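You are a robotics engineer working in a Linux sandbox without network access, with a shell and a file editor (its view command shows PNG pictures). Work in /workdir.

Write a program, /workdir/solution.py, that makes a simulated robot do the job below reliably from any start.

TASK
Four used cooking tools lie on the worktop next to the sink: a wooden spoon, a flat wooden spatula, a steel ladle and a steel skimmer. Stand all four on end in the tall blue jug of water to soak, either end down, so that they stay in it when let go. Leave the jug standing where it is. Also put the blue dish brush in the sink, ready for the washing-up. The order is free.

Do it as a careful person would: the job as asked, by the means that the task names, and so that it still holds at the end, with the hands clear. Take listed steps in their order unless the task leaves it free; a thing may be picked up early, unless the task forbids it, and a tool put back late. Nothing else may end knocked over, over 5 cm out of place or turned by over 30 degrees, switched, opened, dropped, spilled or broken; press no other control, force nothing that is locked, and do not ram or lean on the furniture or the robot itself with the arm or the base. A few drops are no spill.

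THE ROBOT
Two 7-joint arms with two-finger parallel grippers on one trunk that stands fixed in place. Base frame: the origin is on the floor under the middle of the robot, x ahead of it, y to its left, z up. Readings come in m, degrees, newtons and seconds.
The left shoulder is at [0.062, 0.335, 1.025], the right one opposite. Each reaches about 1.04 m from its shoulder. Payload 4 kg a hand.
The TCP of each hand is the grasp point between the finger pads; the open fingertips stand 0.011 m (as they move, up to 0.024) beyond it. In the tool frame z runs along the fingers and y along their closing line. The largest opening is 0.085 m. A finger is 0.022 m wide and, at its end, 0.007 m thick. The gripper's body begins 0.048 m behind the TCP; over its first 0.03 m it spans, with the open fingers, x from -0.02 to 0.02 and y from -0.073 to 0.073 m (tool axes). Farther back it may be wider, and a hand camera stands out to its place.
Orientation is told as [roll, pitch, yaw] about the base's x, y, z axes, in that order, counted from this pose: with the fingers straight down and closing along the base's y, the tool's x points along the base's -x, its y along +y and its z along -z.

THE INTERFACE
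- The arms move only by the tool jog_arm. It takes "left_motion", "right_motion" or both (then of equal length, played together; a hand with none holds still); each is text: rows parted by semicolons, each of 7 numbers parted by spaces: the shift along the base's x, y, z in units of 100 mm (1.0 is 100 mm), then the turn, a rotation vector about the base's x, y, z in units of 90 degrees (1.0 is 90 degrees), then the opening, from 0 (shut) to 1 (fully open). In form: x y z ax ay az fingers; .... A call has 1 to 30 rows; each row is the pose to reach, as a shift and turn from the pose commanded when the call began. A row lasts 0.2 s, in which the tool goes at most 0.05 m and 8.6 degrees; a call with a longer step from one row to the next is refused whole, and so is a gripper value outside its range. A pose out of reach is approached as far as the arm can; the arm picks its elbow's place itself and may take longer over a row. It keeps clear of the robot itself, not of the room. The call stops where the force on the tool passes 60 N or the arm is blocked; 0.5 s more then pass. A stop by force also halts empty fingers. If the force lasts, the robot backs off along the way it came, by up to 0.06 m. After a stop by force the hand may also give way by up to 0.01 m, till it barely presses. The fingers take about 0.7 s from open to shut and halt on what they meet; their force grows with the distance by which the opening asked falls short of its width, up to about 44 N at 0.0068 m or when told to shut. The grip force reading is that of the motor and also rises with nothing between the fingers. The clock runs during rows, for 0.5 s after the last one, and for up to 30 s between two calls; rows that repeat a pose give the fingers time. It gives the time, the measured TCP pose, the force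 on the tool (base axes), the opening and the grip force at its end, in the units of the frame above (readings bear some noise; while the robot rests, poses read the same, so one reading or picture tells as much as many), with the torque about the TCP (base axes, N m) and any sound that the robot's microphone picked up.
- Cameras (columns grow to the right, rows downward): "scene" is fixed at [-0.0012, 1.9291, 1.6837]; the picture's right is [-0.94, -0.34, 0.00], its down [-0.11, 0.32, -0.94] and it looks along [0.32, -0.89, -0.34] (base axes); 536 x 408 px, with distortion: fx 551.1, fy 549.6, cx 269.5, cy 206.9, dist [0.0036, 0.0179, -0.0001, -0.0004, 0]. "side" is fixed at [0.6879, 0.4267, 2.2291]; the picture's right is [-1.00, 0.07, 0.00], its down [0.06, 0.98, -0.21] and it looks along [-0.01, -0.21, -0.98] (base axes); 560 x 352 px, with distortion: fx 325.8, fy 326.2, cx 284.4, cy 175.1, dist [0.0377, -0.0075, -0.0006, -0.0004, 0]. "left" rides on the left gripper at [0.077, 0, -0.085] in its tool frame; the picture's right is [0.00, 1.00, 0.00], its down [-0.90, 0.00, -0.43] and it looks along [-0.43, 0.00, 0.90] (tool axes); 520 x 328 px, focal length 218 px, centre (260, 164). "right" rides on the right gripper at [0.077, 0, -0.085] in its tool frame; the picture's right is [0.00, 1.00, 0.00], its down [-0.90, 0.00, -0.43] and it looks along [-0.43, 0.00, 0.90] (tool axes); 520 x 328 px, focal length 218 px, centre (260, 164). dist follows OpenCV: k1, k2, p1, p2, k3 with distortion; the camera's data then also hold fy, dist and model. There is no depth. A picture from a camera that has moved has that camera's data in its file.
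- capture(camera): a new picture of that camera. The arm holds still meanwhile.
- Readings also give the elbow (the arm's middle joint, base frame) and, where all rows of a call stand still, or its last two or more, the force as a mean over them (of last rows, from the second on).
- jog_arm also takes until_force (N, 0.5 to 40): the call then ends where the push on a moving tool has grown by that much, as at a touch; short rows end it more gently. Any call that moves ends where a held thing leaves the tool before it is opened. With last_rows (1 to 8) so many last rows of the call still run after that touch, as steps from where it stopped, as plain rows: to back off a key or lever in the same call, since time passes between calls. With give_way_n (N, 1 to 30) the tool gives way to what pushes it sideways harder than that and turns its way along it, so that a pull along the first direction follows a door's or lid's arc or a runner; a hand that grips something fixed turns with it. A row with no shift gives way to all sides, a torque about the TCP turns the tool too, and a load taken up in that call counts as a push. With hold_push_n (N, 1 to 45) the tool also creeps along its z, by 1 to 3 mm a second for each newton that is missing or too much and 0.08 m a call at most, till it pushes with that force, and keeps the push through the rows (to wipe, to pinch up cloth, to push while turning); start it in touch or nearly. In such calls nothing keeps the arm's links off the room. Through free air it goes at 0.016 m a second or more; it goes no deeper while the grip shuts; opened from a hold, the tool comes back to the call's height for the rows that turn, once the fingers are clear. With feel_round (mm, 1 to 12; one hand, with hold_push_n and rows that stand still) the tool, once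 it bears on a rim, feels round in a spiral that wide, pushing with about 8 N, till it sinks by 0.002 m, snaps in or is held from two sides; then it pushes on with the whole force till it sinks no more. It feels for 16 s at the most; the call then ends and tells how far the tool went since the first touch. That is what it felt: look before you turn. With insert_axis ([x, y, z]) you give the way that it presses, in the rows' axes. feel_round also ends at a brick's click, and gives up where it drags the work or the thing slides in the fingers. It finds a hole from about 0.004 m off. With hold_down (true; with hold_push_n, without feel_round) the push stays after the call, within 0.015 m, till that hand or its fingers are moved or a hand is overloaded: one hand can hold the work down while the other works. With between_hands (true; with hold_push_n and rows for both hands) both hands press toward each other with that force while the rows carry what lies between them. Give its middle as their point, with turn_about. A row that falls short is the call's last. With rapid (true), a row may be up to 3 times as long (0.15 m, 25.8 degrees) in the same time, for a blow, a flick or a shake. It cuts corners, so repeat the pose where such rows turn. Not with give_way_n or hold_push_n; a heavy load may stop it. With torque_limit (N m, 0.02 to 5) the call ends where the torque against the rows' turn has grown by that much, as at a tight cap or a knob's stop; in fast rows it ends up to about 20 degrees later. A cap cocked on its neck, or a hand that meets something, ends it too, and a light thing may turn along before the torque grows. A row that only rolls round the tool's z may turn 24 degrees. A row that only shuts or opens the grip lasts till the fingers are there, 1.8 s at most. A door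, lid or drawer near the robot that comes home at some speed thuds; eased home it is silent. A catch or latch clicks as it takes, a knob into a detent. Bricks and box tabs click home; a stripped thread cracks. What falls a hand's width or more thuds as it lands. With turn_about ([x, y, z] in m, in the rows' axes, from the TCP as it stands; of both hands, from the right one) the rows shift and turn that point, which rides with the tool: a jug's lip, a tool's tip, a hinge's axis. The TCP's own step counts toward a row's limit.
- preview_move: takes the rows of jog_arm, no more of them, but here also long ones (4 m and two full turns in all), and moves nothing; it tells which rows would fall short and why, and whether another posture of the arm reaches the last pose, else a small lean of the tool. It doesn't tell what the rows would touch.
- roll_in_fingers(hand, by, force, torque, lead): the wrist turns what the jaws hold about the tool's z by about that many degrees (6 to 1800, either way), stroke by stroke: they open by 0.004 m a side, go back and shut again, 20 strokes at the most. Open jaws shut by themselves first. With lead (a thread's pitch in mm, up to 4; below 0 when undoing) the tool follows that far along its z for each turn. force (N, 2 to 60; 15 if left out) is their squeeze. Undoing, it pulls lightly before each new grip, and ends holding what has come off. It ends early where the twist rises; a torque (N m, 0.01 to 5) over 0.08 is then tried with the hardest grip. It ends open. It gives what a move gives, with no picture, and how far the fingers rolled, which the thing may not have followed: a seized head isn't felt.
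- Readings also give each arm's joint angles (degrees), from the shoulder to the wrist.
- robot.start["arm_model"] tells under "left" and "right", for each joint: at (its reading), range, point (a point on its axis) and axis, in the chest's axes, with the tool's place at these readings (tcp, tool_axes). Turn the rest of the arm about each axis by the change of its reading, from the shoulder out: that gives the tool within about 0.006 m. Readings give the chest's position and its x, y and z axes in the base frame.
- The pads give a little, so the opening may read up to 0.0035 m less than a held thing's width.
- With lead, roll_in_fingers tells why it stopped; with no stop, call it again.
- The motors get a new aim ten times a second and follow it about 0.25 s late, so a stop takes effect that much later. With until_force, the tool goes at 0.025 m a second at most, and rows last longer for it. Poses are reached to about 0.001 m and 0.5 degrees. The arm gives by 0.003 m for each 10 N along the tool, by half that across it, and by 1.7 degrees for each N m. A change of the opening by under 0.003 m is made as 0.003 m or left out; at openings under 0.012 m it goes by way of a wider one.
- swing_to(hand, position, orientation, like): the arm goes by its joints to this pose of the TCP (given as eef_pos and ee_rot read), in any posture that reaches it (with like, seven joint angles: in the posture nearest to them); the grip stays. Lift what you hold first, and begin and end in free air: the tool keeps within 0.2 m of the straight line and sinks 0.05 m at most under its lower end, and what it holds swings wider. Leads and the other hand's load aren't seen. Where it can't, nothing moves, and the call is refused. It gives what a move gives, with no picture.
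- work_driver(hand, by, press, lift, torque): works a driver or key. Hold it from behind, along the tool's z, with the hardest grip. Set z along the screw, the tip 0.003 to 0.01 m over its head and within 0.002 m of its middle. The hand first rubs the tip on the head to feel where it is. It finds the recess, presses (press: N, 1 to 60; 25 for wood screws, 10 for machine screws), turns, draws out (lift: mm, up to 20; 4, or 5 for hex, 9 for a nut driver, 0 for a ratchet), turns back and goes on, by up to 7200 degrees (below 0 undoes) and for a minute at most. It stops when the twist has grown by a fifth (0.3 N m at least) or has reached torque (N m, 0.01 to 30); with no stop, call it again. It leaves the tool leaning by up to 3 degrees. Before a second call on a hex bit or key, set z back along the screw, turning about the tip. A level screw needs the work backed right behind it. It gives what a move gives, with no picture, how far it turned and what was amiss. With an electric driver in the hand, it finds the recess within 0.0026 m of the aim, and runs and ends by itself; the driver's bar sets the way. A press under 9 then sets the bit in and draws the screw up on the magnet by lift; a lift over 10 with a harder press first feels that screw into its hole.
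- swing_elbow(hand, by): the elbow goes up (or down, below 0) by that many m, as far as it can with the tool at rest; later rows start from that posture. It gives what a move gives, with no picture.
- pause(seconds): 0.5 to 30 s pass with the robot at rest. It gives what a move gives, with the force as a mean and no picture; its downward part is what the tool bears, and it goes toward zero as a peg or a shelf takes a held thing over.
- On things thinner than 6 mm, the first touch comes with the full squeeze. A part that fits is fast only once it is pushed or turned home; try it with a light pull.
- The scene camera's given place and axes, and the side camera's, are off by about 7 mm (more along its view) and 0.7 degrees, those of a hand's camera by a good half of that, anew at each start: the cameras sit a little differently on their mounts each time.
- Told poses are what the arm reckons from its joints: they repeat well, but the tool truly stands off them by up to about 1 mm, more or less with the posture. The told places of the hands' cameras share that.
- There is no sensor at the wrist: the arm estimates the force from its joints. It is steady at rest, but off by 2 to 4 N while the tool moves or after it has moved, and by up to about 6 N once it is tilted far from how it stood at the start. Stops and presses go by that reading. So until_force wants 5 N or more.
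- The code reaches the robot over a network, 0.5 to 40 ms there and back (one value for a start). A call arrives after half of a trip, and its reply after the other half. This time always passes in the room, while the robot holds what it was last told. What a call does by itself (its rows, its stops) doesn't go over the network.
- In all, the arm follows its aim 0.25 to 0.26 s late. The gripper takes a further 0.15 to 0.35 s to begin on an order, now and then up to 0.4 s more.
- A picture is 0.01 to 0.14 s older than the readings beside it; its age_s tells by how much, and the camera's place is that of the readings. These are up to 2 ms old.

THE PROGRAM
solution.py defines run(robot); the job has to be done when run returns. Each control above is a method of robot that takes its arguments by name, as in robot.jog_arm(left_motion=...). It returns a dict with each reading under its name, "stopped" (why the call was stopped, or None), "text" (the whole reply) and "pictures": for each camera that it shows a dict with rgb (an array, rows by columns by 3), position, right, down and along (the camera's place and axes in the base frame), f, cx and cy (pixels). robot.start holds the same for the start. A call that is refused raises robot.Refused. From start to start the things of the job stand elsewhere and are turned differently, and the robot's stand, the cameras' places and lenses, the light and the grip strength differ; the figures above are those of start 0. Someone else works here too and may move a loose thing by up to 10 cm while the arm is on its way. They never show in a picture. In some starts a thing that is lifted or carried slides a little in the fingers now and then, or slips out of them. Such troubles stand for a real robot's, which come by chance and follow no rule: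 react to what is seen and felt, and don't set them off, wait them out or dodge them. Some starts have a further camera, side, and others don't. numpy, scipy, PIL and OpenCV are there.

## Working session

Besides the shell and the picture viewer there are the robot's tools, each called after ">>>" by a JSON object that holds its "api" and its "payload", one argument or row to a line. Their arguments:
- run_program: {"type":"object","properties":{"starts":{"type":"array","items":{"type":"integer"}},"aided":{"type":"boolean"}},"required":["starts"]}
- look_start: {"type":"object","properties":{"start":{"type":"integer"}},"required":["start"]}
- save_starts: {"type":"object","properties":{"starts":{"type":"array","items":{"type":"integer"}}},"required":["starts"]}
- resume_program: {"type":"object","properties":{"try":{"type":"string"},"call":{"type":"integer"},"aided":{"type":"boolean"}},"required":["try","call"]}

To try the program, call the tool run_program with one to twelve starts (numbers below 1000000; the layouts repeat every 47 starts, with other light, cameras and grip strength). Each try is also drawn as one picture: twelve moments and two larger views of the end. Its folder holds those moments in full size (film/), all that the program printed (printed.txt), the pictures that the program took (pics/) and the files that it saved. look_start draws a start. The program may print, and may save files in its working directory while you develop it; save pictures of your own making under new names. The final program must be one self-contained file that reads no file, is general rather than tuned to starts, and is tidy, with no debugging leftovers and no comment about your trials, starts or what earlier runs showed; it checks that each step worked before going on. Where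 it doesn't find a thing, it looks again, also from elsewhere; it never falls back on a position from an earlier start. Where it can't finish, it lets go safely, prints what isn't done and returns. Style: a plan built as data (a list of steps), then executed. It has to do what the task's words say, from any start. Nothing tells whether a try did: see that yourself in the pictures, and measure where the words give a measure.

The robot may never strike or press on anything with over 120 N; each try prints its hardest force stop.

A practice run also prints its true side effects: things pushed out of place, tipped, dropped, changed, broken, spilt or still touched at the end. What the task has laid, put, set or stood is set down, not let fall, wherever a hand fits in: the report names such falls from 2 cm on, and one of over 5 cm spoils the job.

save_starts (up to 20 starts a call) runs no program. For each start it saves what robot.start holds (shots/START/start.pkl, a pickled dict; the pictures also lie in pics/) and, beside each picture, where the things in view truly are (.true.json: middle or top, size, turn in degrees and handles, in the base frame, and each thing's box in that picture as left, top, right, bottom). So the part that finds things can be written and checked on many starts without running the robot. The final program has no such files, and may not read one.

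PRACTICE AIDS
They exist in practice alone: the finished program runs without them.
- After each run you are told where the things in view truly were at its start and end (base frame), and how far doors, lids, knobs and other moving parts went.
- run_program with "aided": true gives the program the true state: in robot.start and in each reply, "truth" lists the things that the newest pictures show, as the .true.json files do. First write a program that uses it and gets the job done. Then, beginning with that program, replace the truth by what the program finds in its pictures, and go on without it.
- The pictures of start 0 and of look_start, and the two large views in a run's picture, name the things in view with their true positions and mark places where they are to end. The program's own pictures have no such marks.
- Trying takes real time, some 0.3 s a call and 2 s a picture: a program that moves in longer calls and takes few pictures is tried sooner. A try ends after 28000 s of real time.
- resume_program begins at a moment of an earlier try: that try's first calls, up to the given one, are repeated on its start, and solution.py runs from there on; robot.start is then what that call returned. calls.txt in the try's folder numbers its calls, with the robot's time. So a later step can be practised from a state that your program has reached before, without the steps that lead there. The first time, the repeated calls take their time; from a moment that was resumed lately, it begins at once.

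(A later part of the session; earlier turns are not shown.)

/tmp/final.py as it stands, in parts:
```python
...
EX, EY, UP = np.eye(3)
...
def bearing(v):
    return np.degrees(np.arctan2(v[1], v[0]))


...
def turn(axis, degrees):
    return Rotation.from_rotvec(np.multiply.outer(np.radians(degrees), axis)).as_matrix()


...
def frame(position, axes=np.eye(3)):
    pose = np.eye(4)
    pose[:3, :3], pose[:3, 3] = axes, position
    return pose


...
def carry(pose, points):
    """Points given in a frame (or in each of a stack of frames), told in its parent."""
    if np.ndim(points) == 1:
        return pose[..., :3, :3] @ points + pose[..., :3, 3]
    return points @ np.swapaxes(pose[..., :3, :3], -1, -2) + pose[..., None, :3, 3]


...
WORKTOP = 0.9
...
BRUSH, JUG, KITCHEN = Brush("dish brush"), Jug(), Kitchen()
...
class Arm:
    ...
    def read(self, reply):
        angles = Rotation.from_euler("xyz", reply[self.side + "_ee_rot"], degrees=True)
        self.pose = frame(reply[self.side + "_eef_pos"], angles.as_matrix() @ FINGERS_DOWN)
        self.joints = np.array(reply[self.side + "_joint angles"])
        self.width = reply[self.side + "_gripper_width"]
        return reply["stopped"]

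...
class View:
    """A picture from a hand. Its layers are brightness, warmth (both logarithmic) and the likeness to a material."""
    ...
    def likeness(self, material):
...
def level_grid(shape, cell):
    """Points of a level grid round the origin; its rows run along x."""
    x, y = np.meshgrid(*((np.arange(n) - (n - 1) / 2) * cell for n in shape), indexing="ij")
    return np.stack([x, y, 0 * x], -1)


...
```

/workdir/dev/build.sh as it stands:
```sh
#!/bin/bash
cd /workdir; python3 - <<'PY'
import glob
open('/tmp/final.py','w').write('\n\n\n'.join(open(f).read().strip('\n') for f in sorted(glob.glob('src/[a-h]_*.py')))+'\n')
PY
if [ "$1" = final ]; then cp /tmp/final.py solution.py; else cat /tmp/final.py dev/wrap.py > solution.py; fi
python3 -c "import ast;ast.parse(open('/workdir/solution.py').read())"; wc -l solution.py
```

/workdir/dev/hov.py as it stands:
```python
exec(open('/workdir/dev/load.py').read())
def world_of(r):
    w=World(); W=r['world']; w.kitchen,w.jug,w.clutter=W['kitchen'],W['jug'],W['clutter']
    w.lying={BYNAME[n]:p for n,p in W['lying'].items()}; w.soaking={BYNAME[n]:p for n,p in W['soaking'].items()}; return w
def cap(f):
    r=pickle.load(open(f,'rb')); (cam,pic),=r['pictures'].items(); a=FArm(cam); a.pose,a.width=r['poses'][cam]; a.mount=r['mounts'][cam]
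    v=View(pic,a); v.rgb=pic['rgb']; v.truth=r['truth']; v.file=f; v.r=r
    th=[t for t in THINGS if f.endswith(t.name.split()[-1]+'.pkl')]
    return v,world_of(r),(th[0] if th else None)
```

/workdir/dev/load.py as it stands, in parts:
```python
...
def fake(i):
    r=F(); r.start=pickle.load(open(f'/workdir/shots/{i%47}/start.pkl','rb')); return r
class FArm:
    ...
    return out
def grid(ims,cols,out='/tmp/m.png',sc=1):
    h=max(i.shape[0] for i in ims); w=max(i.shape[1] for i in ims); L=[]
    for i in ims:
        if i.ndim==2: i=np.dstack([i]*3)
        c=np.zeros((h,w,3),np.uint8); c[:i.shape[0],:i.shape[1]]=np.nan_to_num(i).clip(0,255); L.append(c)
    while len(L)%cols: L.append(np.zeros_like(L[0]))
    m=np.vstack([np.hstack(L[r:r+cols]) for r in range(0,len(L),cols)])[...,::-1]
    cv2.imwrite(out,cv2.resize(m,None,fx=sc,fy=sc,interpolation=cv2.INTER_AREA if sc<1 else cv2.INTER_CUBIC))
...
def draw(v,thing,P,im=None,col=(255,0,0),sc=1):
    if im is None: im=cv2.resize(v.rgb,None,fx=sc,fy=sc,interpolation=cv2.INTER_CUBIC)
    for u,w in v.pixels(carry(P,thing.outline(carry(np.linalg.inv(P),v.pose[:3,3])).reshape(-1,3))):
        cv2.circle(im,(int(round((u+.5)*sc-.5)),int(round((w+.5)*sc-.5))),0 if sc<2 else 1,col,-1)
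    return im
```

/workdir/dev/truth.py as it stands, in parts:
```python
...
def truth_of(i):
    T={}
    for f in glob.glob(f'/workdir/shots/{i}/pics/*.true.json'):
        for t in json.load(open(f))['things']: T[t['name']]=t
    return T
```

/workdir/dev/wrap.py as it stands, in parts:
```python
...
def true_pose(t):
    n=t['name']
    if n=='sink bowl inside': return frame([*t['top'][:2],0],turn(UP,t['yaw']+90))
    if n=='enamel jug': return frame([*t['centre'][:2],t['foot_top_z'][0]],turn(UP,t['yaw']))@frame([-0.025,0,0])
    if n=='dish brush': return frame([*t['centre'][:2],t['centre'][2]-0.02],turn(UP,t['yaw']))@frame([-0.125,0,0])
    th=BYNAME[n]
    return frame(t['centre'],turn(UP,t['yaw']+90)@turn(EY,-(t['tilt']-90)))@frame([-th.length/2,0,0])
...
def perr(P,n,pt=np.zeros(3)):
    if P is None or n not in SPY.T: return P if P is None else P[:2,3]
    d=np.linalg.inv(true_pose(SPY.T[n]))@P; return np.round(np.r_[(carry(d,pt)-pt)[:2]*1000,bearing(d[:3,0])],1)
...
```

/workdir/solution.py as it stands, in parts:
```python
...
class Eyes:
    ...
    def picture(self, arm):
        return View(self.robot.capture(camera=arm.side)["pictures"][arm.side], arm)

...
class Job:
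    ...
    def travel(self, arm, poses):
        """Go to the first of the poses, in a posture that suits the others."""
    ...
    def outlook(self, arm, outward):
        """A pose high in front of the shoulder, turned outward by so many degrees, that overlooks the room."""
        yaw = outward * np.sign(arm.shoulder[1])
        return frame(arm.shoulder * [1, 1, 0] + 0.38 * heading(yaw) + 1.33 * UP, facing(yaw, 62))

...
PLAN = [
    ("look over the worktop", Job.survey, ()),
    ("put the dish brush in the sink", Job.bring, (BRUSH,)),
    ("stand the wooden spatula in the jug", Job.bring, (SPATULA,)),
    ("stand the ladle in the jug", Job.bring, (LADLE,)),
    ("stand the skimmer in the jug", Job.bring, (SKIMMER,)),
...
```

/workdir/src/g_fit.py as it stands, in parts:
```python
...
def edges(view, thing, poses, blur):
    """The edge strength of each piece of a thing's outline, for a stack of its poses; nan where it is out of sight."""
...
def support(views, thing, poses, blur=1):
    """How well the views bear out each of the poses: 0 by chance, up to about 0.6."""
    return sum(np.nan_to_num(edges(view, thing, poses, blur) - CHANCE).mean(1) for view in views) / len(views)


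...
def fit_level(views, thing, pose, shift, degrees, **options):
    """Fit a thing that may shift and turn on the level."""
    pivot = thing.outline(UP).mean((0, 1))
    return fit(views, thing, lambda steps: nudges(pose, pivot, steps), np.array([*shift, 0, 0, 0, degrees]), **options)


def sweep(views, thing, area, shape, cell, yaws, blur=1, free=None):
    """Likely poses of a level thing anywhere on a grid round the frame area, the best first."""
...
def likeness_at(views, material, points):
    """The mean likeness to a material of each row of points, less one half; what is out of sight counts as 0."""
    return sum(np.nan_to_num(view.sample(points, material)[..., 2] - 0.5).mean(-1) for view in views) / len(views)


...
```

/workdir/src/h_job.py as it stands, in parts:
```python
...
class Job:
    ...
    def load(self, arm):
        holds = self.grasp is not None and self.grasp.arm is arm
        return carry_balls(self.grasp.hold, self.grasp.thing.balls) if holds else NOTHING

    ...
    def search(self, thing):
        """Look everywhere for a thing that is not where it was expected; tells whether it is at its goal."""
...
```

View /tmp/m39.png

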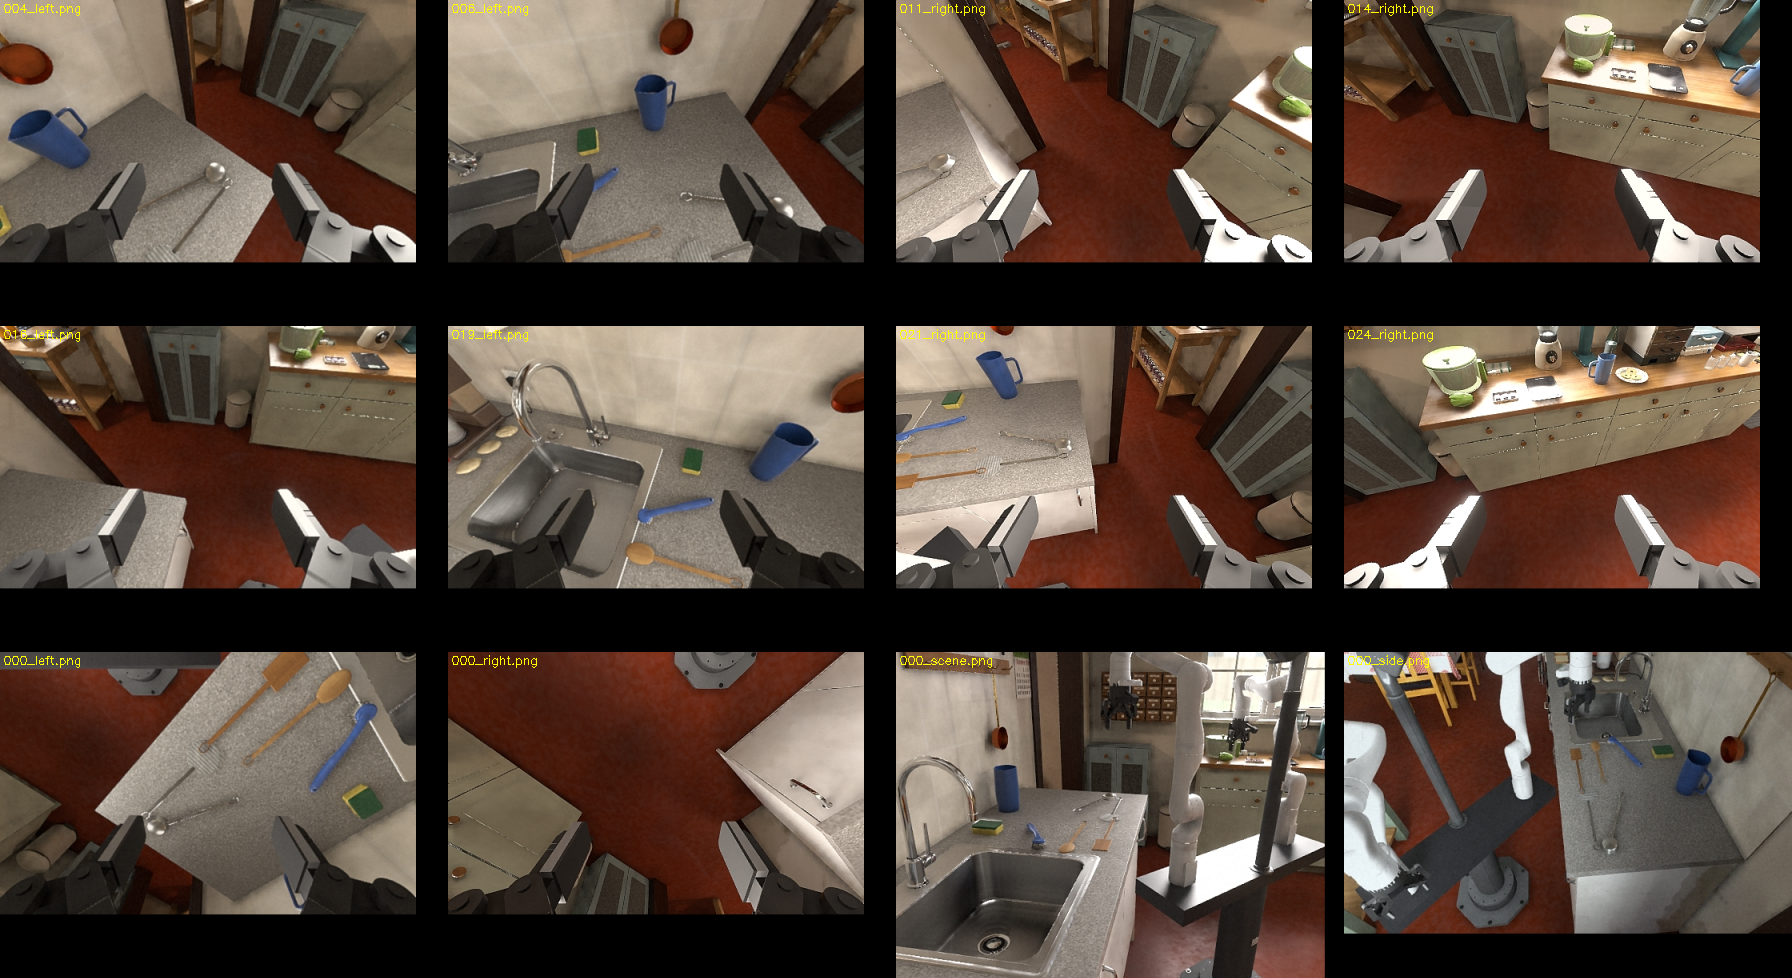

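View /tmp/m31.png

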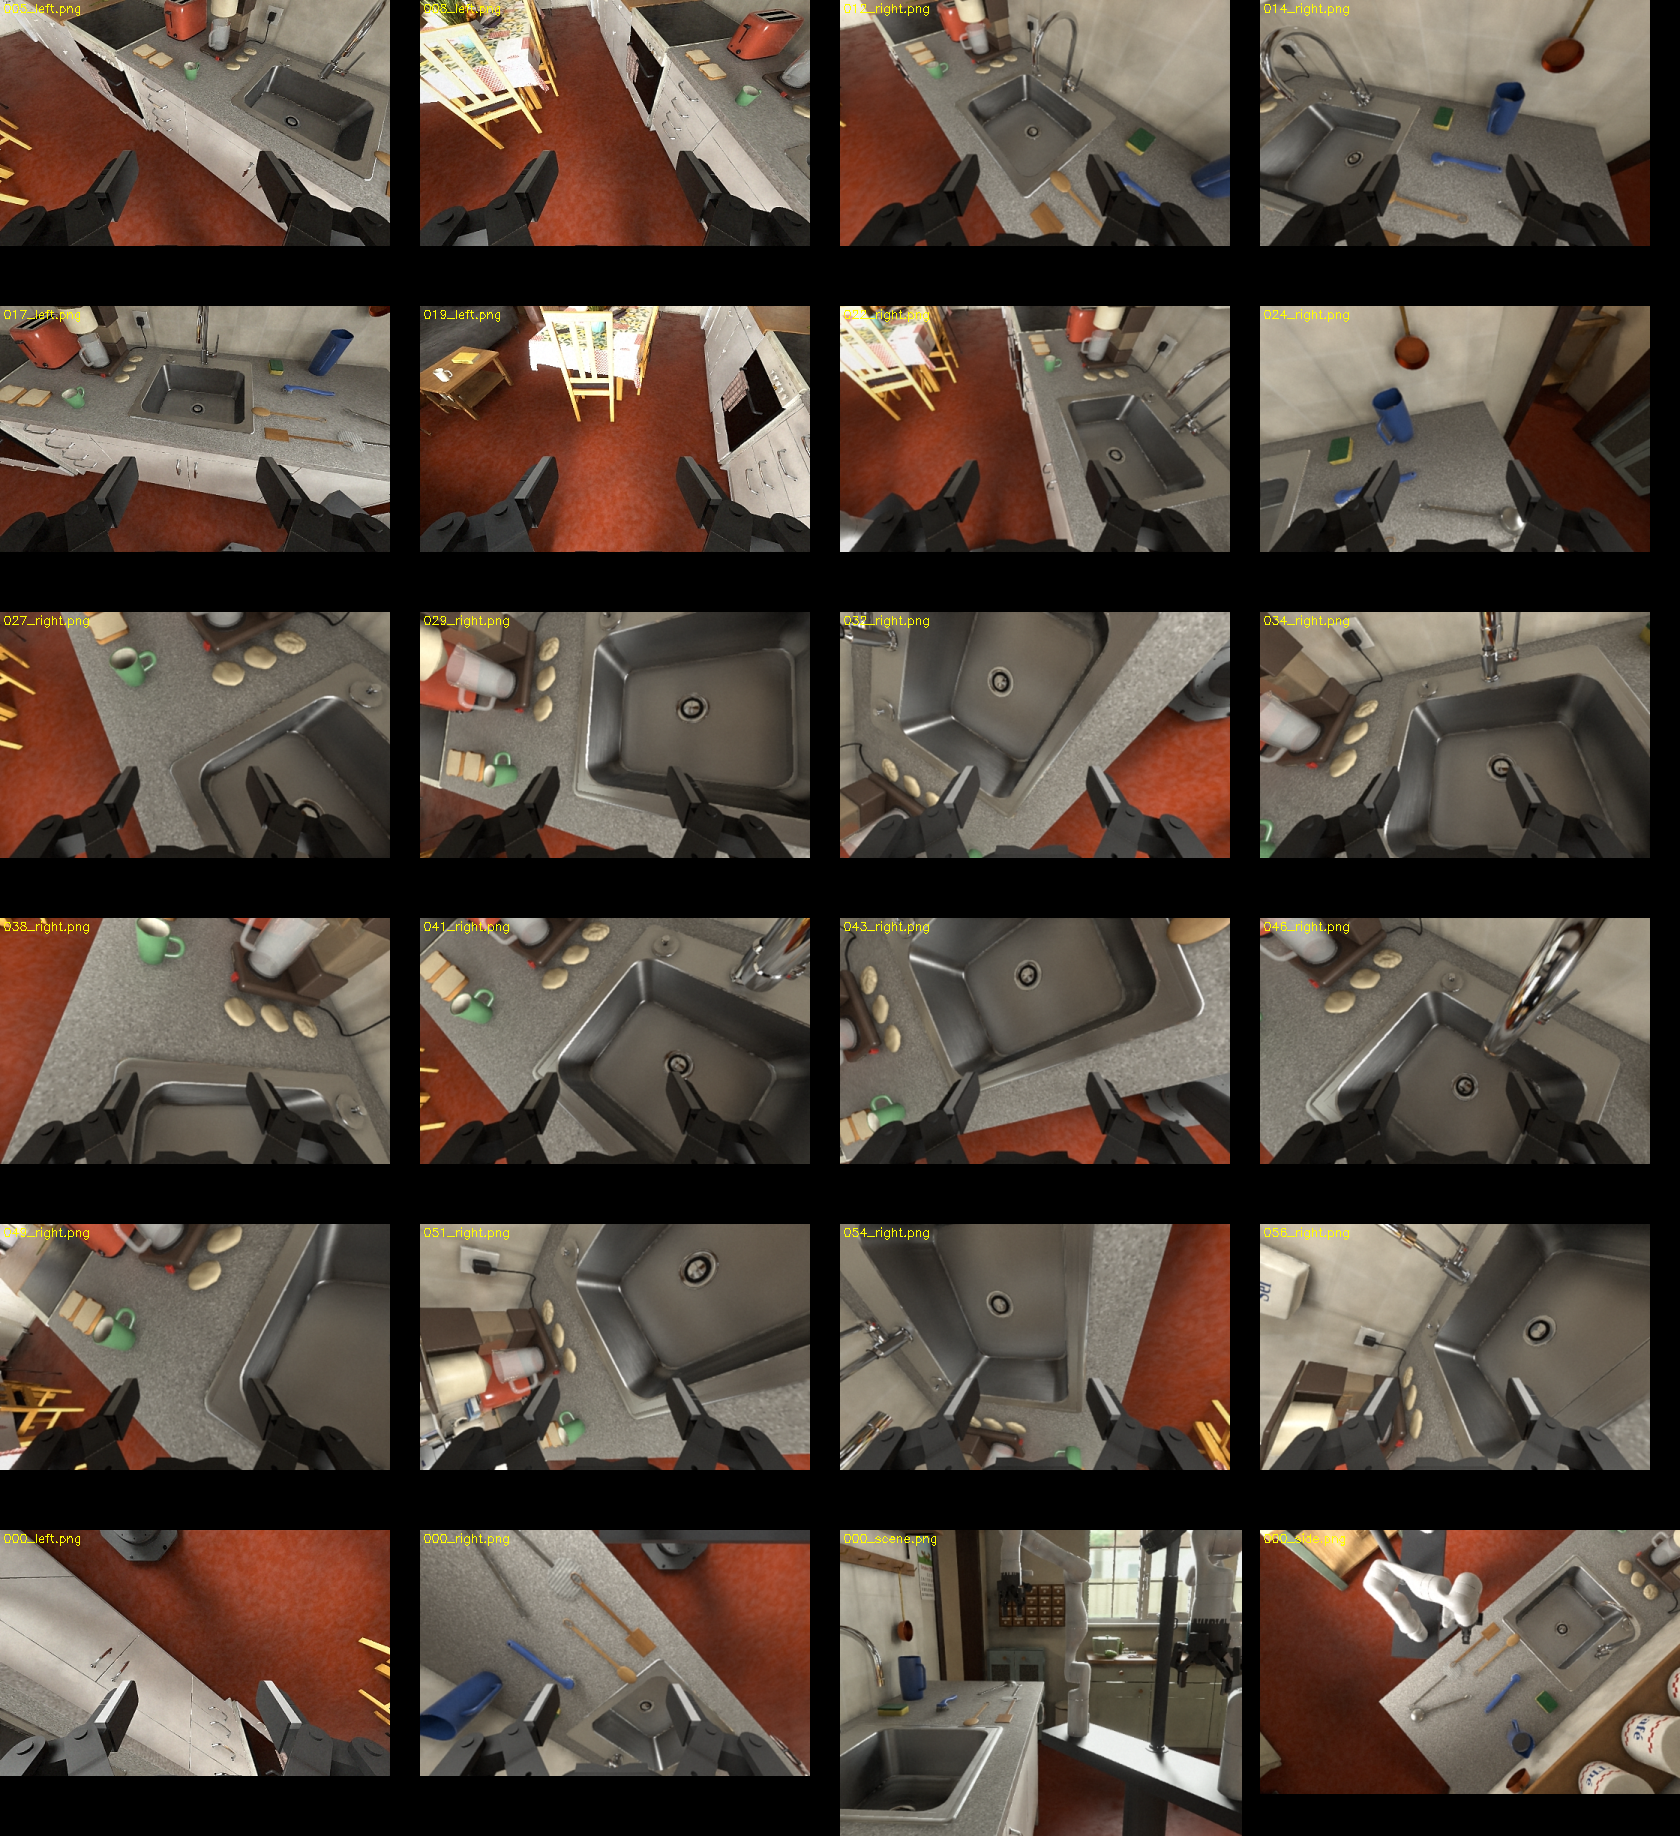

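```bash
cd /workdir && cat > dev/kit.py <<'PY'
exec(open('/workdir/dev/hov.py').read())
import os,re
def pic_views(run,n=8):
    arms={s:FArm(s) for s in ('left','right')}; out=[]
    for f in sorted(glob.glob(run+'/pics/*.json')):
        b=os.path.basename(f)
        if b.startswith('000') or 'true' in b or not re.search('left|right',b): continue
        p=json.load(open(f)); p['rgb']=cv2.imread(f[:-4]+'png')[...,::-1].copy(); v=View(p,arms['left' if 'left' in b else 'right']); v.rgb=p['rgb']; out.append(v)
        if len(out)==n: break
    return out
TRUE={31:(0.853,-0.231,-45),39:(0.09,0.995,45),30:(.817,.39,0),32:(.767,.49,0),33:(.767,.49,0),34:(.767,.44,0),35:(.767,.39,0),36:(.767,.49,0),37:(.817,.44,0),38:(.767,.49,0)}
def true_kitchen(s):
    s%=47
    if s in TRUE: x,y,a=TRUE[s]; return frame([x,y,0],turn(UP,a))
    return true_pose(truth_of(s)['sink bowl inside'])
PY
cat > /tmp/k1.py <<'PY'
exec(open('/workdir/dev/kit.py').read())
print(sorted({tuple(np.round([*true_kitchen(s)[:2,3],bearing(true_kitchen(s)[:3,0])],2).tolist()) for s in range(40)}))
for s in (31,39):
  V=pic_views('runs/041_start%d'%s); K=true_kitchen(s)
  for views in (V[:4],V):
    guesses = sweep(views, KITCHEN, frame([0.7, 0, 0]), (250, 360), 0.008, np.arange(-75, 76, 1.5), blur=3)
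    top = level_grid((8, 9), 0.07).reshape(-1, 3) + [0.02, -0.63, WORKTOP]
    print(s,len(views),'true: like %.3f'%(likeness_at(views,'grey',carry(K,top)[None])[0]*len(views)),'support',support(views,KITCHEN,K[None]),support(views,KITCHEN,K[None],3),(np.nan_to_num([edges(view, KITCHEN, K[None], 2)[0] for view in views]).max(0)>0.35).mean())
    for g in guesses[:6]:
        p,val=fit_level(views,KITCHEN,g,(0.015,0.015),1.5,blurs=(4,3,2,2,1,1))
        print('   ',perr(g,K).round(),'like %.3f'%(likeness_at(views,'grey',carry(g,top)[None])[0]*len(views)),perr(p,K).round(),'%.3f'%val,'%.2f'%(np.nan_to_num([edges(view, KITCHEN, p[None], 2)[0] for view in views]).max(0)>0.35).mean())
  grid([draw(v,KITCHEN,K,np.dstack([255*v.likeness('grey')]*3).astype(np.uint8)//2+v.rgb//2) for v in V],4,'/tmp/k%d.png'%s,0.8)
a=np.vstack([cv2.imread('/tmp/k31.png'),cv2.imread('/tmp/k39.png')]); cv2.imwrite('/tmp/m.png',a)
PY
python3 /tmp/k1.py
```

```text
[(0.09, 1.0, 45.0), (0.23, 0.85, 45.0), (0.27, 0.89, 45.0), (0.77, 0.39, 0.0), (0.77, 0.44, 0.0), (0.77, 0.49, 0.0), (0.77, 0.64, 0.0), (0.82, 0.39, 0.0), (0.82, 0.44, 0.0), (0.82, 0.49, 0.0), (0.85, -0.23, -45.0), (0.89, -0.27, -45.0), (0.92, -0.16, -45.0)]
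31 4 true: like 0.344 support [0.078] [0.147] 0.6376811594202898
    [ -6. -13.   0.] like 0.278 [-5. -9. -0.] 0.100 0.65
    [-17. 429.   2.] like 1.042 [-17. 455.   1.] 0.104 0.65
    [ 11. 774.  -1.] like 1.435 [ 18. 774.  -2.] 0.088 0.81
    [ -91. 1237.    6.] like 1.153 [ -80. 1238.    5.] 0.080 0.71
    [-34. 785.  -9.] like 1.229 [ -1. 769.  -5.] 0.060 0.77
    [ 34. 808. -26.] like 0.998 [ 52. 810. -29.] 0.056 0.72
31 8 true: like 0.970 support [0.062] [0.13] 0.7246376811594203
    [-11.  -7.   0.] like 0.922 [-14. -10.   1.] 0.087 0.77
    [ 11. 774.  -3.] like 2.392 [-18. 766.   0.] 0.096 0.87
    [ -91. 1226.    6.] like 1.946 [ -87. 1228.    5.] 0.062 0.83
    [-28. 802.  -9.] like 2.207 [ 11. 780.  -4.] 0.056 0.86
    [ 74. 813. -15.] like 2.319 [ 70. 815. -15.] 0.042 0.87
    [-34. 762.  11.] like 2.458 [-25. 776.   5.] 0.060 0.84
39 4 true: like 0.628 support [0.071] [0.092] 0.36231884057971014
    [-1.  2. -0.] like 0.629 [-3. -0. -0.] 0.077 0.38
    [ -561. -2029.    30.] like 1.485 [ -565. -2019.    31.] 0.037 0.57
    [ 124. -824.  -93.] like 0.102 [ 129. -826.  -94.] 0.034 0.39
    [ -334. -1870.     3.] like 1.491 [ -316. -1845.     0.] 0.055 0.71
    [ -493. -2051.    18.] like 1.471 [ -518. -2060.    18.] 0.036 0.65
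    [ -148. -2023.    22.] like 1.279 [ -156. -2032.    21.] 0.047 0.68
39 8 true: like 1.290 support [0.062] [0.095] 0.5652173913043478
    [-1.  2. -0.] like 1.296 [-3.  4.  0.] 0.068 0.59
    [ -504. -2029.    27.] like 2.065 [ -495. -2029.    27.] 0.025 0.77
    [ -425. -1870.    12.] like 2.152 [ -436. -1851.    12.] 0.023 0.75
    [-91. -21.   6.] like 1.343 [-91. -14.   6.] 0.027 0.55
    [ -855. -2131.   -93.] like 0.190 [ -852. -2120.   -91.] 0.037 0.70
    [  -29. -2187.  -117.] like 1.747 [   19. -2220.  -119.] 0.039 0.84
```

View /tmp/m.png

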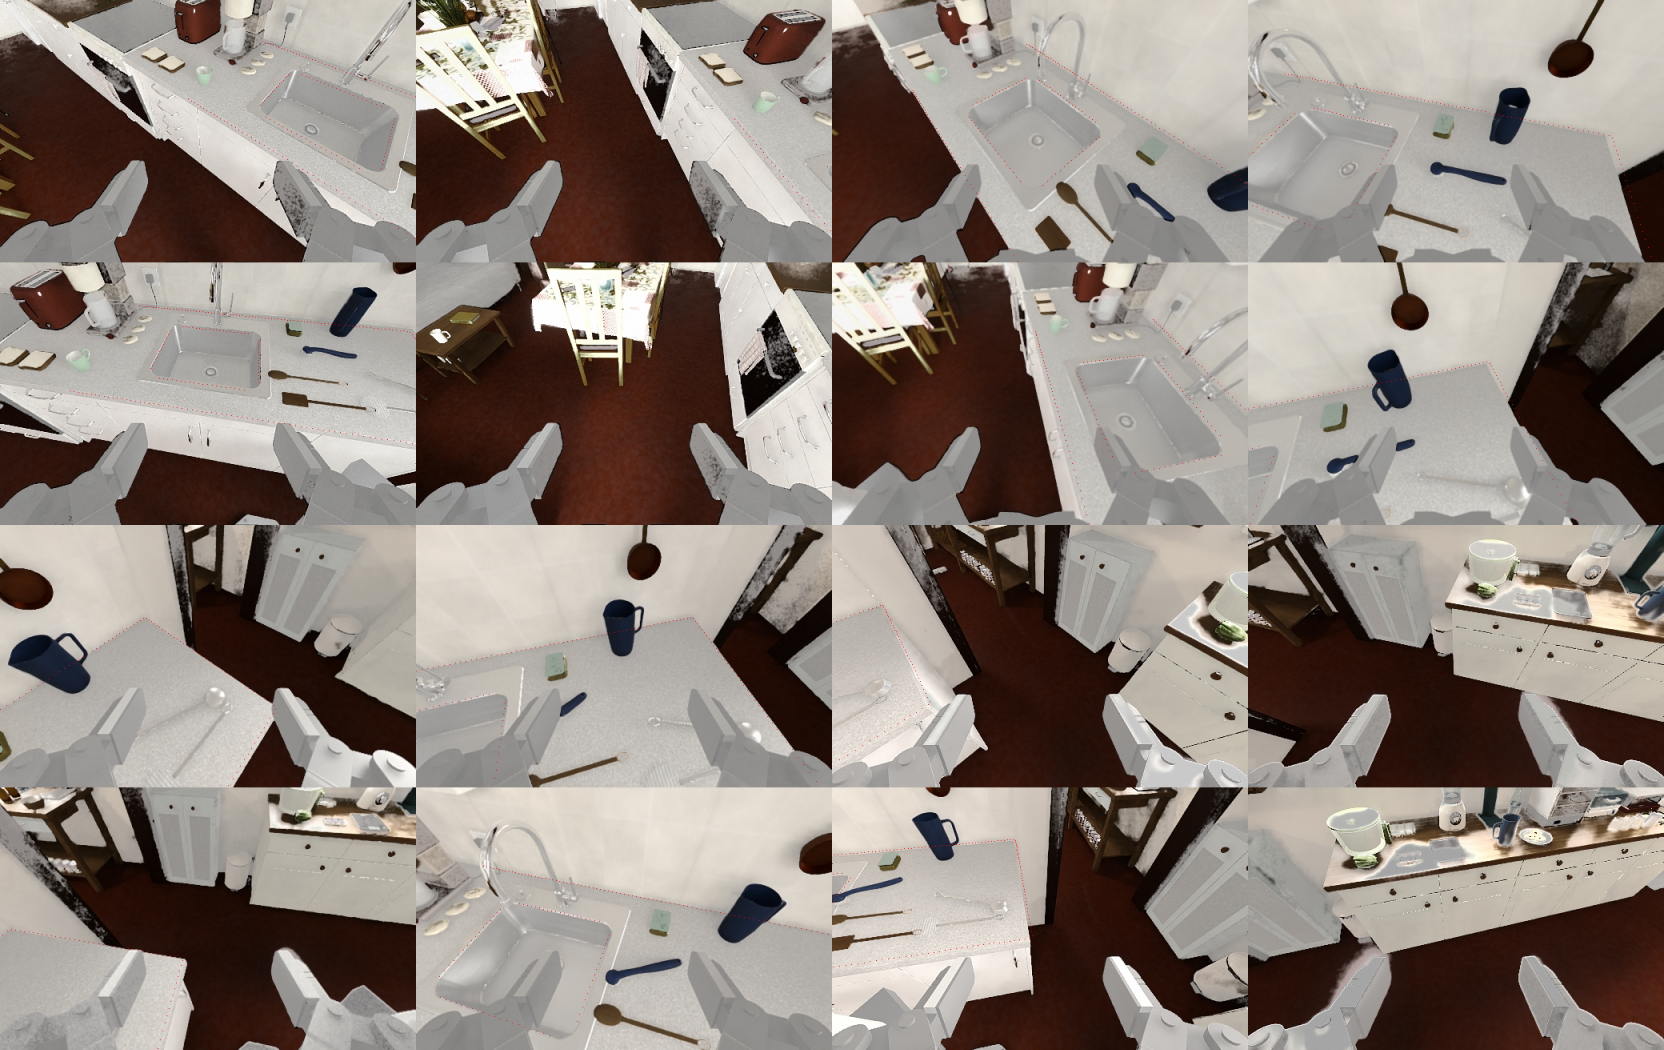

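```bash
cd /workdir && cp solution.py /tmp/final_run041.py && python3 - <<'PY'
exec(open('/workdir/dev/kit.py').read())
import collections
d=collections.defaultdict(list)
for s in range(40): K=true_kitchen(s); d[tuple(np.round([*K[:2,3],bearing(K[:3,0])],2).tolist())].append(s)
for k,v in sorted(d.items()): print(k,v)
fs=glob.glob('runs/*/cap_004_far.pkl'); print(len(fs),len({f.split('/')[1].split('start')[1] for f in fs}), len(glob.glob('runs/*/cap_008_far.pkl')), glob.glob('runs/*/cap_008_far.pkl'))
for s in (0,9,2,5):
    st=fake(s).start; K=true_kitchen(s); print(s,st['pictures'].keys(),carry(np.linalg.inv(K),np.array(st['pictures']['scene']['position'])))
PY
cat > dev/probe_far.py <<'PY'

def far(job):
    pickle.dump(job.robot.start['pictures'],open('start_pics.pkl','wb'))
    for turns in ((-5, 30), (-35, 60)):
        for arm, outward in itertools.product(job.arms, turns):
            job.travel(arm, [job.outlook(arm, outward)])
            job.eyes.picture(arm)
PLAN[:]=[('far',far,())]
PY
dev/build.sh && cat dev/probe_far.py >> solution.py; df -h /workdir | tail -1
```

```text
(0.09, 1.0, 45.0) [39]
(0.23, 0.85, 45.0) [5]
(0.27, 0.89, 45.0) [7]
(0.77, 0.39, 0.0) [3, 17, 24, 25, 35]
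(0.77, 0.44, 0.0) [1, 2, 6, 10, 13, 15, 18, 22, 29, 34]
(0.77, 0.49, 0.0) [8, 12, 20, 26, 28, 32, 33, 36, 38]
(0.77, 0.64, 0.0) [0]
(0.82, 0.39, 0.0) [16, 30]
(0.82, 0.44, 0.0) [4, 21, 37]
(0.82, 0.49, 0.0) [14, 19, 23, 27]
(0.85, -0.23, -45.0) [31]
(0.89, -0.27, -45.0) [9]
(0.92, -0.16, -45.0) [11]
97 60 5 ['runs/014_start5/cap_008_far.pkl', 'runs/027_start99/cap_008_far.pkl', 'runs/013_start7/cap_008_far.pkl', 'runs/012_start5/cap_008_far.pkl', 'runs/013_start5/cap_008_far.pkl']
0 dict_keys(['scene', 'right', 'left', 'side']) [-0.768  1.289  1.684]
9 dict_keys(['scene', 'right', 'left', 'side']) [-0.841  1.051  1.558]
2 dict_keys(['scene', 'right', 'left', 'side']) [-0.402  0.686  1.474]
5 dict_keys(['scene', 'right', 'left', 'side']) [-0.71  -1.746  1.645]
1955 solution.py
/dev/vda        252G  5.5G   76G   7% /
```

>>> {"api": "run_program", "payload": {
  "starts": [78,125,172,86,133,180,146,193,148,195,150,152],
  "aided": true
}}

```text
start 78: the program ran to its end; ended at 35 s after 19 calls; force stops 0; side effects: none; picture: runs/042_start78/film.png
truly, at the start (base frame, m): wooden spoon middle [0.491, -0.452, 0.904], turned -45.0 degrees; enamel jug middle [0.595, -0.825, 0.995], turned 108.0 degrees; wooden spatula middle [0.375, -0.413, 0.904], turned -45.0 degrees; ladle middle [0.231, -0.724, 0.913], turned 113.0 degrees; skimmer middle [0.19, -0.626, 0.902], turned -45.0 degrees; dish brush middle [0.528, -0.641, 0.92], turned 51.0 degrees; sink bowl inside top [0.854, -0.231, 0.73], turned -135.0 degrees
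truly, at the end (base frame, m): wooden spoon middle [0.491, -0.452, 0.904], turned -45.0 degrees; enamel jug middle [0.595, -0.825, 0.995], turned 108.0 degrees; wooden spatula middle [0.375, -0.413, 0.904], turned -45.0 degrees; ladle middle [0.231, -0.724, 0.913], turned 113.0 degrees; skimmer middle [0.19, -0.626, 0.902], turned -45.0 degrees; dish brush middle [0.528, -0.641, 0.92], turned 51.0 degrees; sink bowl inside top [0.854, -0.231, 0.73], turned -135.0 degrees
calls 19 pics 8 t 35.3 troubles: {}

start 125: the program ran to its end; ended at 35 s after 19 calls; force stops 0; side effects: none; picture: runs/042_start125/film.png
truly, at the start (base frame, m): wooden spoon middle [0.491, -0.452, 0.904], turned -45.0 degrees; enamel jug middle [0.595, -0.825, 0.995], turned 108.0 degrees; wooden spatula middle [0.375, -0.413, 0.904], turned -45.0 degrees; ladle middle [0.231, -0.724, 0.913], turned 113.0 degrees; skimmer middle [0.19, -0.626, 0.902], turned -45.0 degrees; dish brush middle [0.528, -0.641, 0.92], turned 51.0 degrees; sink bowl inside top [0.854, -0.231, 0.73], turned -135.0 degrees
truly, at the end (base frame, m): wooden spoon middle [0.491, -0.452, 0.904], turned -45.0 degrees; enamel jug middle [0.595, -0.825, 0.995], turned 108.0 degrees; wooden spatula middle [0.375, -0.413, 0.904], turned -45.0 degrees; ladle middle [0.231, -0.724, 0.913], turned 113.0 degrees; skimmer middle [0.19, -0.626, 0.902], turned -45.0 degrees; dish brush middle [0.528, -0.641, 0.92], turned 51.0 degrees; sink bowl inside top [0.854, -0.231, 0.73], turned -135.0 degrees
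calls 19 pics 8 t 34.5 troubles: {}

start 172: the program ran to its end; ended at 35 s after 18 calls; force stops 0; side effects: none; picture: runs/042_start172/film.png
truly, at the start (base frame, m): wooden spoon middle [0.491, -0.452, 0.904], turned -45.0 degrees; enamel jug middle [0.595, -0.825, 0.995], turned 108.0 degrees; wooden spatula middle [0.375, -0.413, 0.904], turned -45.0 degrees; ladle middle [0.231, -0.724, 0.913], turned 113.0 degrees; skimmer middle [0.19, -0.626, 0.902], turned -45.0 degrees; dish brush middle [0.528, -0.641, 0.92], turned 51.0 degrees; sink bowl inside top [0.853, -0.231, 0.73], turned -135.0 degrees
truly, at the end (base frame, m): wooden spoon middle [0.491, -0.452, 0.904], turned -45.0 degrees; enamel jug middle [0.595, -0.825, 0.995], turned 108.0 degrees; wooden spatula middle [0.375, -0.413, 0.904], turned -45.0 degrees; ladle middle [0.231, -0.724, 0.913], turned 113.0 degrees; skimmer middle [0.19, -0.626, 0.902], turned -45.0 degrees; dish brush middle [0.528, -0.641, 0.92], turned 51.0 degrees; sink bowl inside top [0.853, -0.231, 0.73], turned -135.0 degrees
calls 18 pics 8 t 34.5 troubles: {}

start 86: the program ran to its end; ended at 36 s after 19 calls; force stops 0; side effects: none; picture: runs/042_start86/film.png
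truly, at the start (base frame, m): wooden spoon middle [0.311, 0.633, 0.904], turned 45.0 degrees; enamel jug middle [0.75, 0.72, 0.995], turned -26.0 degrees; wooden spatula middle [0.272, 0.516, 0.904], turned 45.0 degrees; ladle middle [0.583, 0.372, 0.913], turned -157.0 degrees; skimmer middle [0.485, 0.331, 0.902], turned 45.0 degrees; dish brush middle [0.378, 0.764, 0.92], turned 165.0 degrees; sink bowl inside top [0.09, 0.995, 0.73], turned -45.0 degrees
truly, at the end (base frame, m): wooden spoon middle [0.311, 0.633, 0.904], turned 45.0 degrees; enamel jug middle [0.75, 0.72, 0.995], turned -26.0 degrees; wooden spatula middle [0.272, 0.516, 0.904], turned 45.0 degrees; ladle middle [0.583, 0.372, 0.913], turned -157.0 degrees; skimmer middle [0.485, 0.331, 0.902], turned 45.0 degrees; dish brush middle [0.378, 0.764, 0.92], turned 165.0 degrees; sink bowl inside top [0.09, 0.995, 0.73], turned -45.0 degrees
calls 19 pics 8 t 35.5 troubles: {}

start 133: the program ran to its end; ended at 35 s after 19 calls; force stops 0; side effects: none; picture: runs/042_start133/film.png
truly, at the start (base frame, m): wooden spoon middle [0.311, 0.633, 0.904], turned 45.0 degrees; enamel jug middle [0.75, 0.72, 0.995], turned -26.0 degrees; wooden spatula middle [0.272, 0.516, 0.904], turned 45.0 degrees; ladle middle [0.583, 0.372, 0.913], turned -157.0 degrees; skimmer middle [0.485, 0.331, 0.902], turned 45.0 degrees; dish brush middle [0.378, 0.764, 0.92], turned 165.0 degrees; sink bowl inside top [0.09, 0.995, 0.73], turned -45.0 degrees
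truly, at the end (base frame, m): wooden spoon middle [0.311, 0.633, 0.904], turned 45.0 degrees; enamel jug middle [0.75, 0.72, 0.995], turned -26.0 degrees; wooden spatula middle [0.272, 0.516, 0.904], turned 45.0 degrees; ladle middle [0.583, 0.372, 0.913], turned -157.0 degrees; skimmer middle [0.485, 0.331, 0.902], turned 45.0 degrees; dish brush middle [0.378, 0.764, 0.92], turned 165.0 degrees; sink bowl inside top [0.09, 0.995, 0.73], turned -45.0 degrees
calls 19 pics 8 t 34.8 troubles: {}

start 180: the program ran to its end; ended at 33 s after 18 calls; force stops 0; side effects: none; picture: runs/042_start180/film.png
truly, at the start (base frame, m): wooden spoon middle [0.311, 0.633, 0.904], turned 45.0 degrees; enamel jug middle [0.75, 0.72, 0.995], turned -26.0 degrees; wooden spatula middle [0.272, 0.516, 0.904], turned 45.0 degrees; ladle middle [0.583, 0.372, 0.913], turned -157.0 degrees; skimmer middle [0.485, 0.331, 0.902], turned 45.0 degrees; dish brush middle [0.378, 0.764, 0.92], turned 165.0 degrees; sink bowl inside top [0.09, 0.995, 0.73], turned -45.0 degrees
truly, at the end (base frame, m): wooden spoon middle [0.311, 0.633, 0.904], turned 45.0 degrees; enamel jug middle [0.75, 0.72, 0.995], turned -26.0 degrees; wooden spatula middle [0.272, 0.516, 0.904], turned 45.0 degrees; ladle middle [0.583, 0.372, 0.913], turned -157.0 degrees; skimmer middle [0.485, 0.331, 0.902], turned 45.0 degrees; dish brush middle [0.378, 0.764, 0.92], turned 165.0 degrees; sink bowl inside top [0.09, 0.995, 0.73], turned -45.0 degrees
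calls 18 pics 8 t 32.7 troubles: {}

start 146: the program ran to its end; ended at 35 s after 19 calls; force stops 0; side effects: none; picture: runs/042_start146/film.png
truly, at the start (base frame, m): wooden spoon middle [0.452, 0.491, 0.904], turned 45.0 degrees; enamel jug middle [0.798, 0.659, 0.995], turned 132.0 degrees; wooden spatula middle [0.413, 0.375, 0.904], turned 45.0 degrees; ladle middle [0.724, 0.231, 0.913], turned -157.0 degrees; skimmer middle [0.626, 0.19, 0.902], turned 45.0 degrees; dish brush middle [0.532, 0.581, 0.92], turned -38.0 degrees; sink bowl inside top [0.231, 0.853, 0.73], turned -45.0 degrees
truly, at the end (base frame, m): wooden spoon middle [0.452, 0.491, 0.904], turned 45.0 degrees; enamel jug middle [0.798, 0.659, 0.995], turned 132.0 degrees; wooden spatula middle [0.413, 0.375, 0.904], turned 45.0 degrees; ladle middle [0.724, 0.231, 0.913], turned -157.0 degrees; skimmer middle [0.626, 0.19, 0.902], turned 45.0 degrees; dish brush middle [0.532, 0.581, 0.92], turned -38.0 degrees; sink bowl inside top [0.231, 0.853, 0.73], turned -45.0 degrees; tap spout middle [0.342, 0.965, 1.172], turned to 0.0 degrees (shut 0.0, open 60.0)
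truly, parts that move: tap spout turns from 0 (shut) to 60 (open) degrees: 0 at the start, 0 to 0 on the way, 0 at the end
calls 19 pics 8 t 35.0 troubles: {}

start 193: the program ran to its end; ended at 35 s after 19 calls; force stops 0; side effects: none; picture: runs/042_start193/film.png
truly, at the start (base frame, m): wooden spoon middle [0.452, 0.491, 0.904], turned 45.0 degrees; enamel jug middle [0.798, 0.659, 0.995], turned 132.0 degrees; wooden spatula middle [0.413, 0.375, 0.904], turned 45.0 degrees; ladle middle [0.724, 0.231, 0.913], turned -157.0 degrees; skimmer middle [0.626, 0.19, 0.902], turned 45.0 degrees; dish brush middle [0.532, 0.581, 0.92], turned -38.0 degrees; sink bowl inside top [0.231, 0.853, 0.73], turned -45.0 degrees
truly, at the end (base frame, m): wooden spoon middle [0.452, 0.491, 0.904], turned 45.0 degrees; enamel jug middle [0.798, 0.659, 0.995], turned 132.0 degrees; wooden spatula middle [0.413, 0.375, 0.904], turned 45.0 degrees; ladle middle [0.724, 0.231, 0.913], turned -157.0 degrees; skimmer middle [0.626, 0.19, 0.902], turned 45.0 degrees; dish brush middle [0.532, 0.581, 0.92], turned -38.0 degrees; sink bowl inside top [0.231, 0.853, 0.73], turned -45.0 degrees; tap spout middle [0.342, 0.965, 1.172], turned to 0.0 degrees (shut 0.0, open 60.0)
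truly, parts that move: tap spout turns from 0 (shut) to 60 (open) degrees: 0 at the start, 0 to 0 on the way, 0 at the end
calls 19 pics 8 t 34.6 troubles: {}

start 148: the program ran to its end; ended at 35 s after 19 calls; force stops 0; side effects: none; picture: runs/042_start148/film.png
truly, at the start (base frame, m): wooden spoon middle [0.488, 0.527, 0.904], turned 45.0 degrees; enamel jug middle [0.852, 0.518, 0.995], turned -70.0 degrees; wooden spatula middle [0.449, 0.41, 0.904], turned 45.0 degrees; ladle middle [0.759, 0.266, 0.913], turned -157.0 degrees; skimmer middle [0.661, 0.225, 0.902], turned 45.0 degrees; dish brush middle [0.74, 0.643, 0.92], turned 54.0 degrees; sink bowl inside top [0.267, 0.889, 0.73], turned -45.0 degrees
truly, at the end (base frame, m): wooden spoon middle [0.488, 0.527, 0.904], turned 45.0 degrees; enamel jug middle [0.852, 0.518, 0.995], turned -70.0 degrees; wooden spatula middle [0.449, 0.41, 0.904], turned 45.0 degrees; ladle middle [0.759, 0.266, 0.913], turned -157.0 degrees; skimmer middle [0.661, 0.225, 0.902], turned 45.0 degrees; dish brush middle [0.74, 0.643, 0.92], turned 54.0 degrees; sink bowl inside top [0.267, 0.889, 0.73], turned -45.0 degrees; tap spout middle [0.378, 1.0, 1.172], turned to 0.0 degrees (shut 0.0, open 60.0)
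truly, parts that move: tap spout turns from 0 (shut) to 60 (open) degrees: 0 at the start, 0 to 0 on the way, 0 at the end
calls 19 pics 8 t 35.2 troubles: {}

start 195: the program ran to its end; ended at 35 s after 19 calls; force stops 0; side effects: none; picture: runs/042_start195/film.png
truly, at the start (base frame, m): wooden spoon middle [0.488, 0.527, 0.904], turned 45.0 degrees; enamel jug middle [0.852, 0.518, 0.995], turned -70.0 degrees; wooden spatula middle [0.449, 0.41, 0.904], turned 45.0 degrees; ladle middle [0.759, 0.266, 0.913], turned -157.0 degrees; skimmer middle [0.661, 0.225, 0.902], turned 45.0 degrees; dish brush middle [0.74, 0.643, 0.92], turned 54.0 degrees; sink bowl inside top [0.267, 0.889, 0.73], turned -45.0 degrees
truly, at the end (base frame, m): wooden spoon middle [0.488, 0.527, 0.904], turned 45.0 degrees; enamel jug middle [0.852, 0.518, 0.995], turned -70.0 degrees; wooden spatula middle [0.449, 0.41, 0.904], turned 45.0 degrees; ladle middle [0.759, 0.266, 0.913], turned -157.0 degrees; skimmer middle [0.661, 0.225, 0.902], turned 45.0 degrees; dish brush middle [0.74, 0.643, 0.92], turned 54.0 degrees; sink bowl inside top [0.267, 0.889, 0.73], turned -45.0 degrees; tap spout middle [0.378, 1.0, 1.172], turned to 0.0 degrees (shut 0.0, open 60.0)
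truly, parts that move: tap spout turns from 0 (shut) to 60 (open) degrees: 0 at the start, 0 to 0 on the way, 0 at the end
calls 19 pics 8 t 35.1 troubles: {}

start 150: the program ran to its end; ended at 35 s after 18 calls; force stops 0; side effects: none; picture: runs/042_start150/film.png
truly, at the start (base frame, m): wooden spoon middle [0.527, -0.488, 0.904], turned -45.0 degrees; enamel jug middle [0.515, -0.882, 0.995], turned 79.0 degrees; wooden spatula middle [0.41, -0.449, 0.904], turned -45.0 degrees; ladle middle [0.266, -0.759, 0.913], turned 113.0 degrees; skimmer middle [0.225, -0.661, 0.902], turned -45.0 degrees; dish brush middle [0.636, -0.617, 0.92], turned -122.0 degrees; sink bowl inside top [0.889, -0.267, 0.73], turned -135.0 degrees
truly, at the end (base frame, m): wooden spoon middle [0.527, -0.488, 0.904], turned -45.0 degrees; enamel jug middle [0.515, -0.882, 0.995], turned 79.0 degrees; wooden spatula middle [0.41, -0.449, 0.904], turned -45.0 degrees; ladle middle [0.266, -0.759, 0.913], turned 113.0 degrees; skimmer middle [0.225, -0.661, 0.902], turned -45.0 degrees; dish brush middle [0.636, -0.617, 0.92], turned -122.0 degrees; sink bowl inside top [0.889, -0.267, 0.73], turned -135.0 degrees
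calls 18 pics 8 t 35.2 troubles: {}

start 152: the program ran to its end; ended at 34 s after 18 calls; force stops 0; side effects: none; picture: runs/042_start152/film.png
truly, at the start (base frame, m): wooden spoon middle [0.562, -0.381, 0.904], turned -45.0 degrees; enamel jug middle [0.657, -0.777, 0.995], turned 129.0 degrees; wooden spatula middle [0.445, -0.342, 0.904], turned -45.0 degrees; ladle middle [0.302, -0.653, 0.913], turned 113.0 degrees; skimmer middle [0.261, -0.555, 0.902], turned -45.0 degrees; dish brush middle [0.632, -0.582, 0.92], turned -118.0 degrees; sink bowl inside top [0.924, -0.16, 0.73], turned -135.0 degrees
truly, at the end (base frame, m): wooden spoon middle [0.562, -0.381, 0.904], turned -45.0 degrees; enamel jug middle [0.657, -0.777, 0.995], turned 129.0 degrees; wooden spatula middle [0.445, -0.342, 0.904], turned -45.0 degrees; ladle middle [0.302, -0.653, 0.913], turned 113.0 degrees; skimmer middle [0.261, -0.555, 0.902], turned -45.0 degrees; dish brush middle [0.632, -0.582, 0.92], turned -118.0 degrees; sink bowl inside top [0.924, -0.16, 0.73], turned -135.0 degrees
calls 18 pics 8 t 33.9 troubles: {}
```

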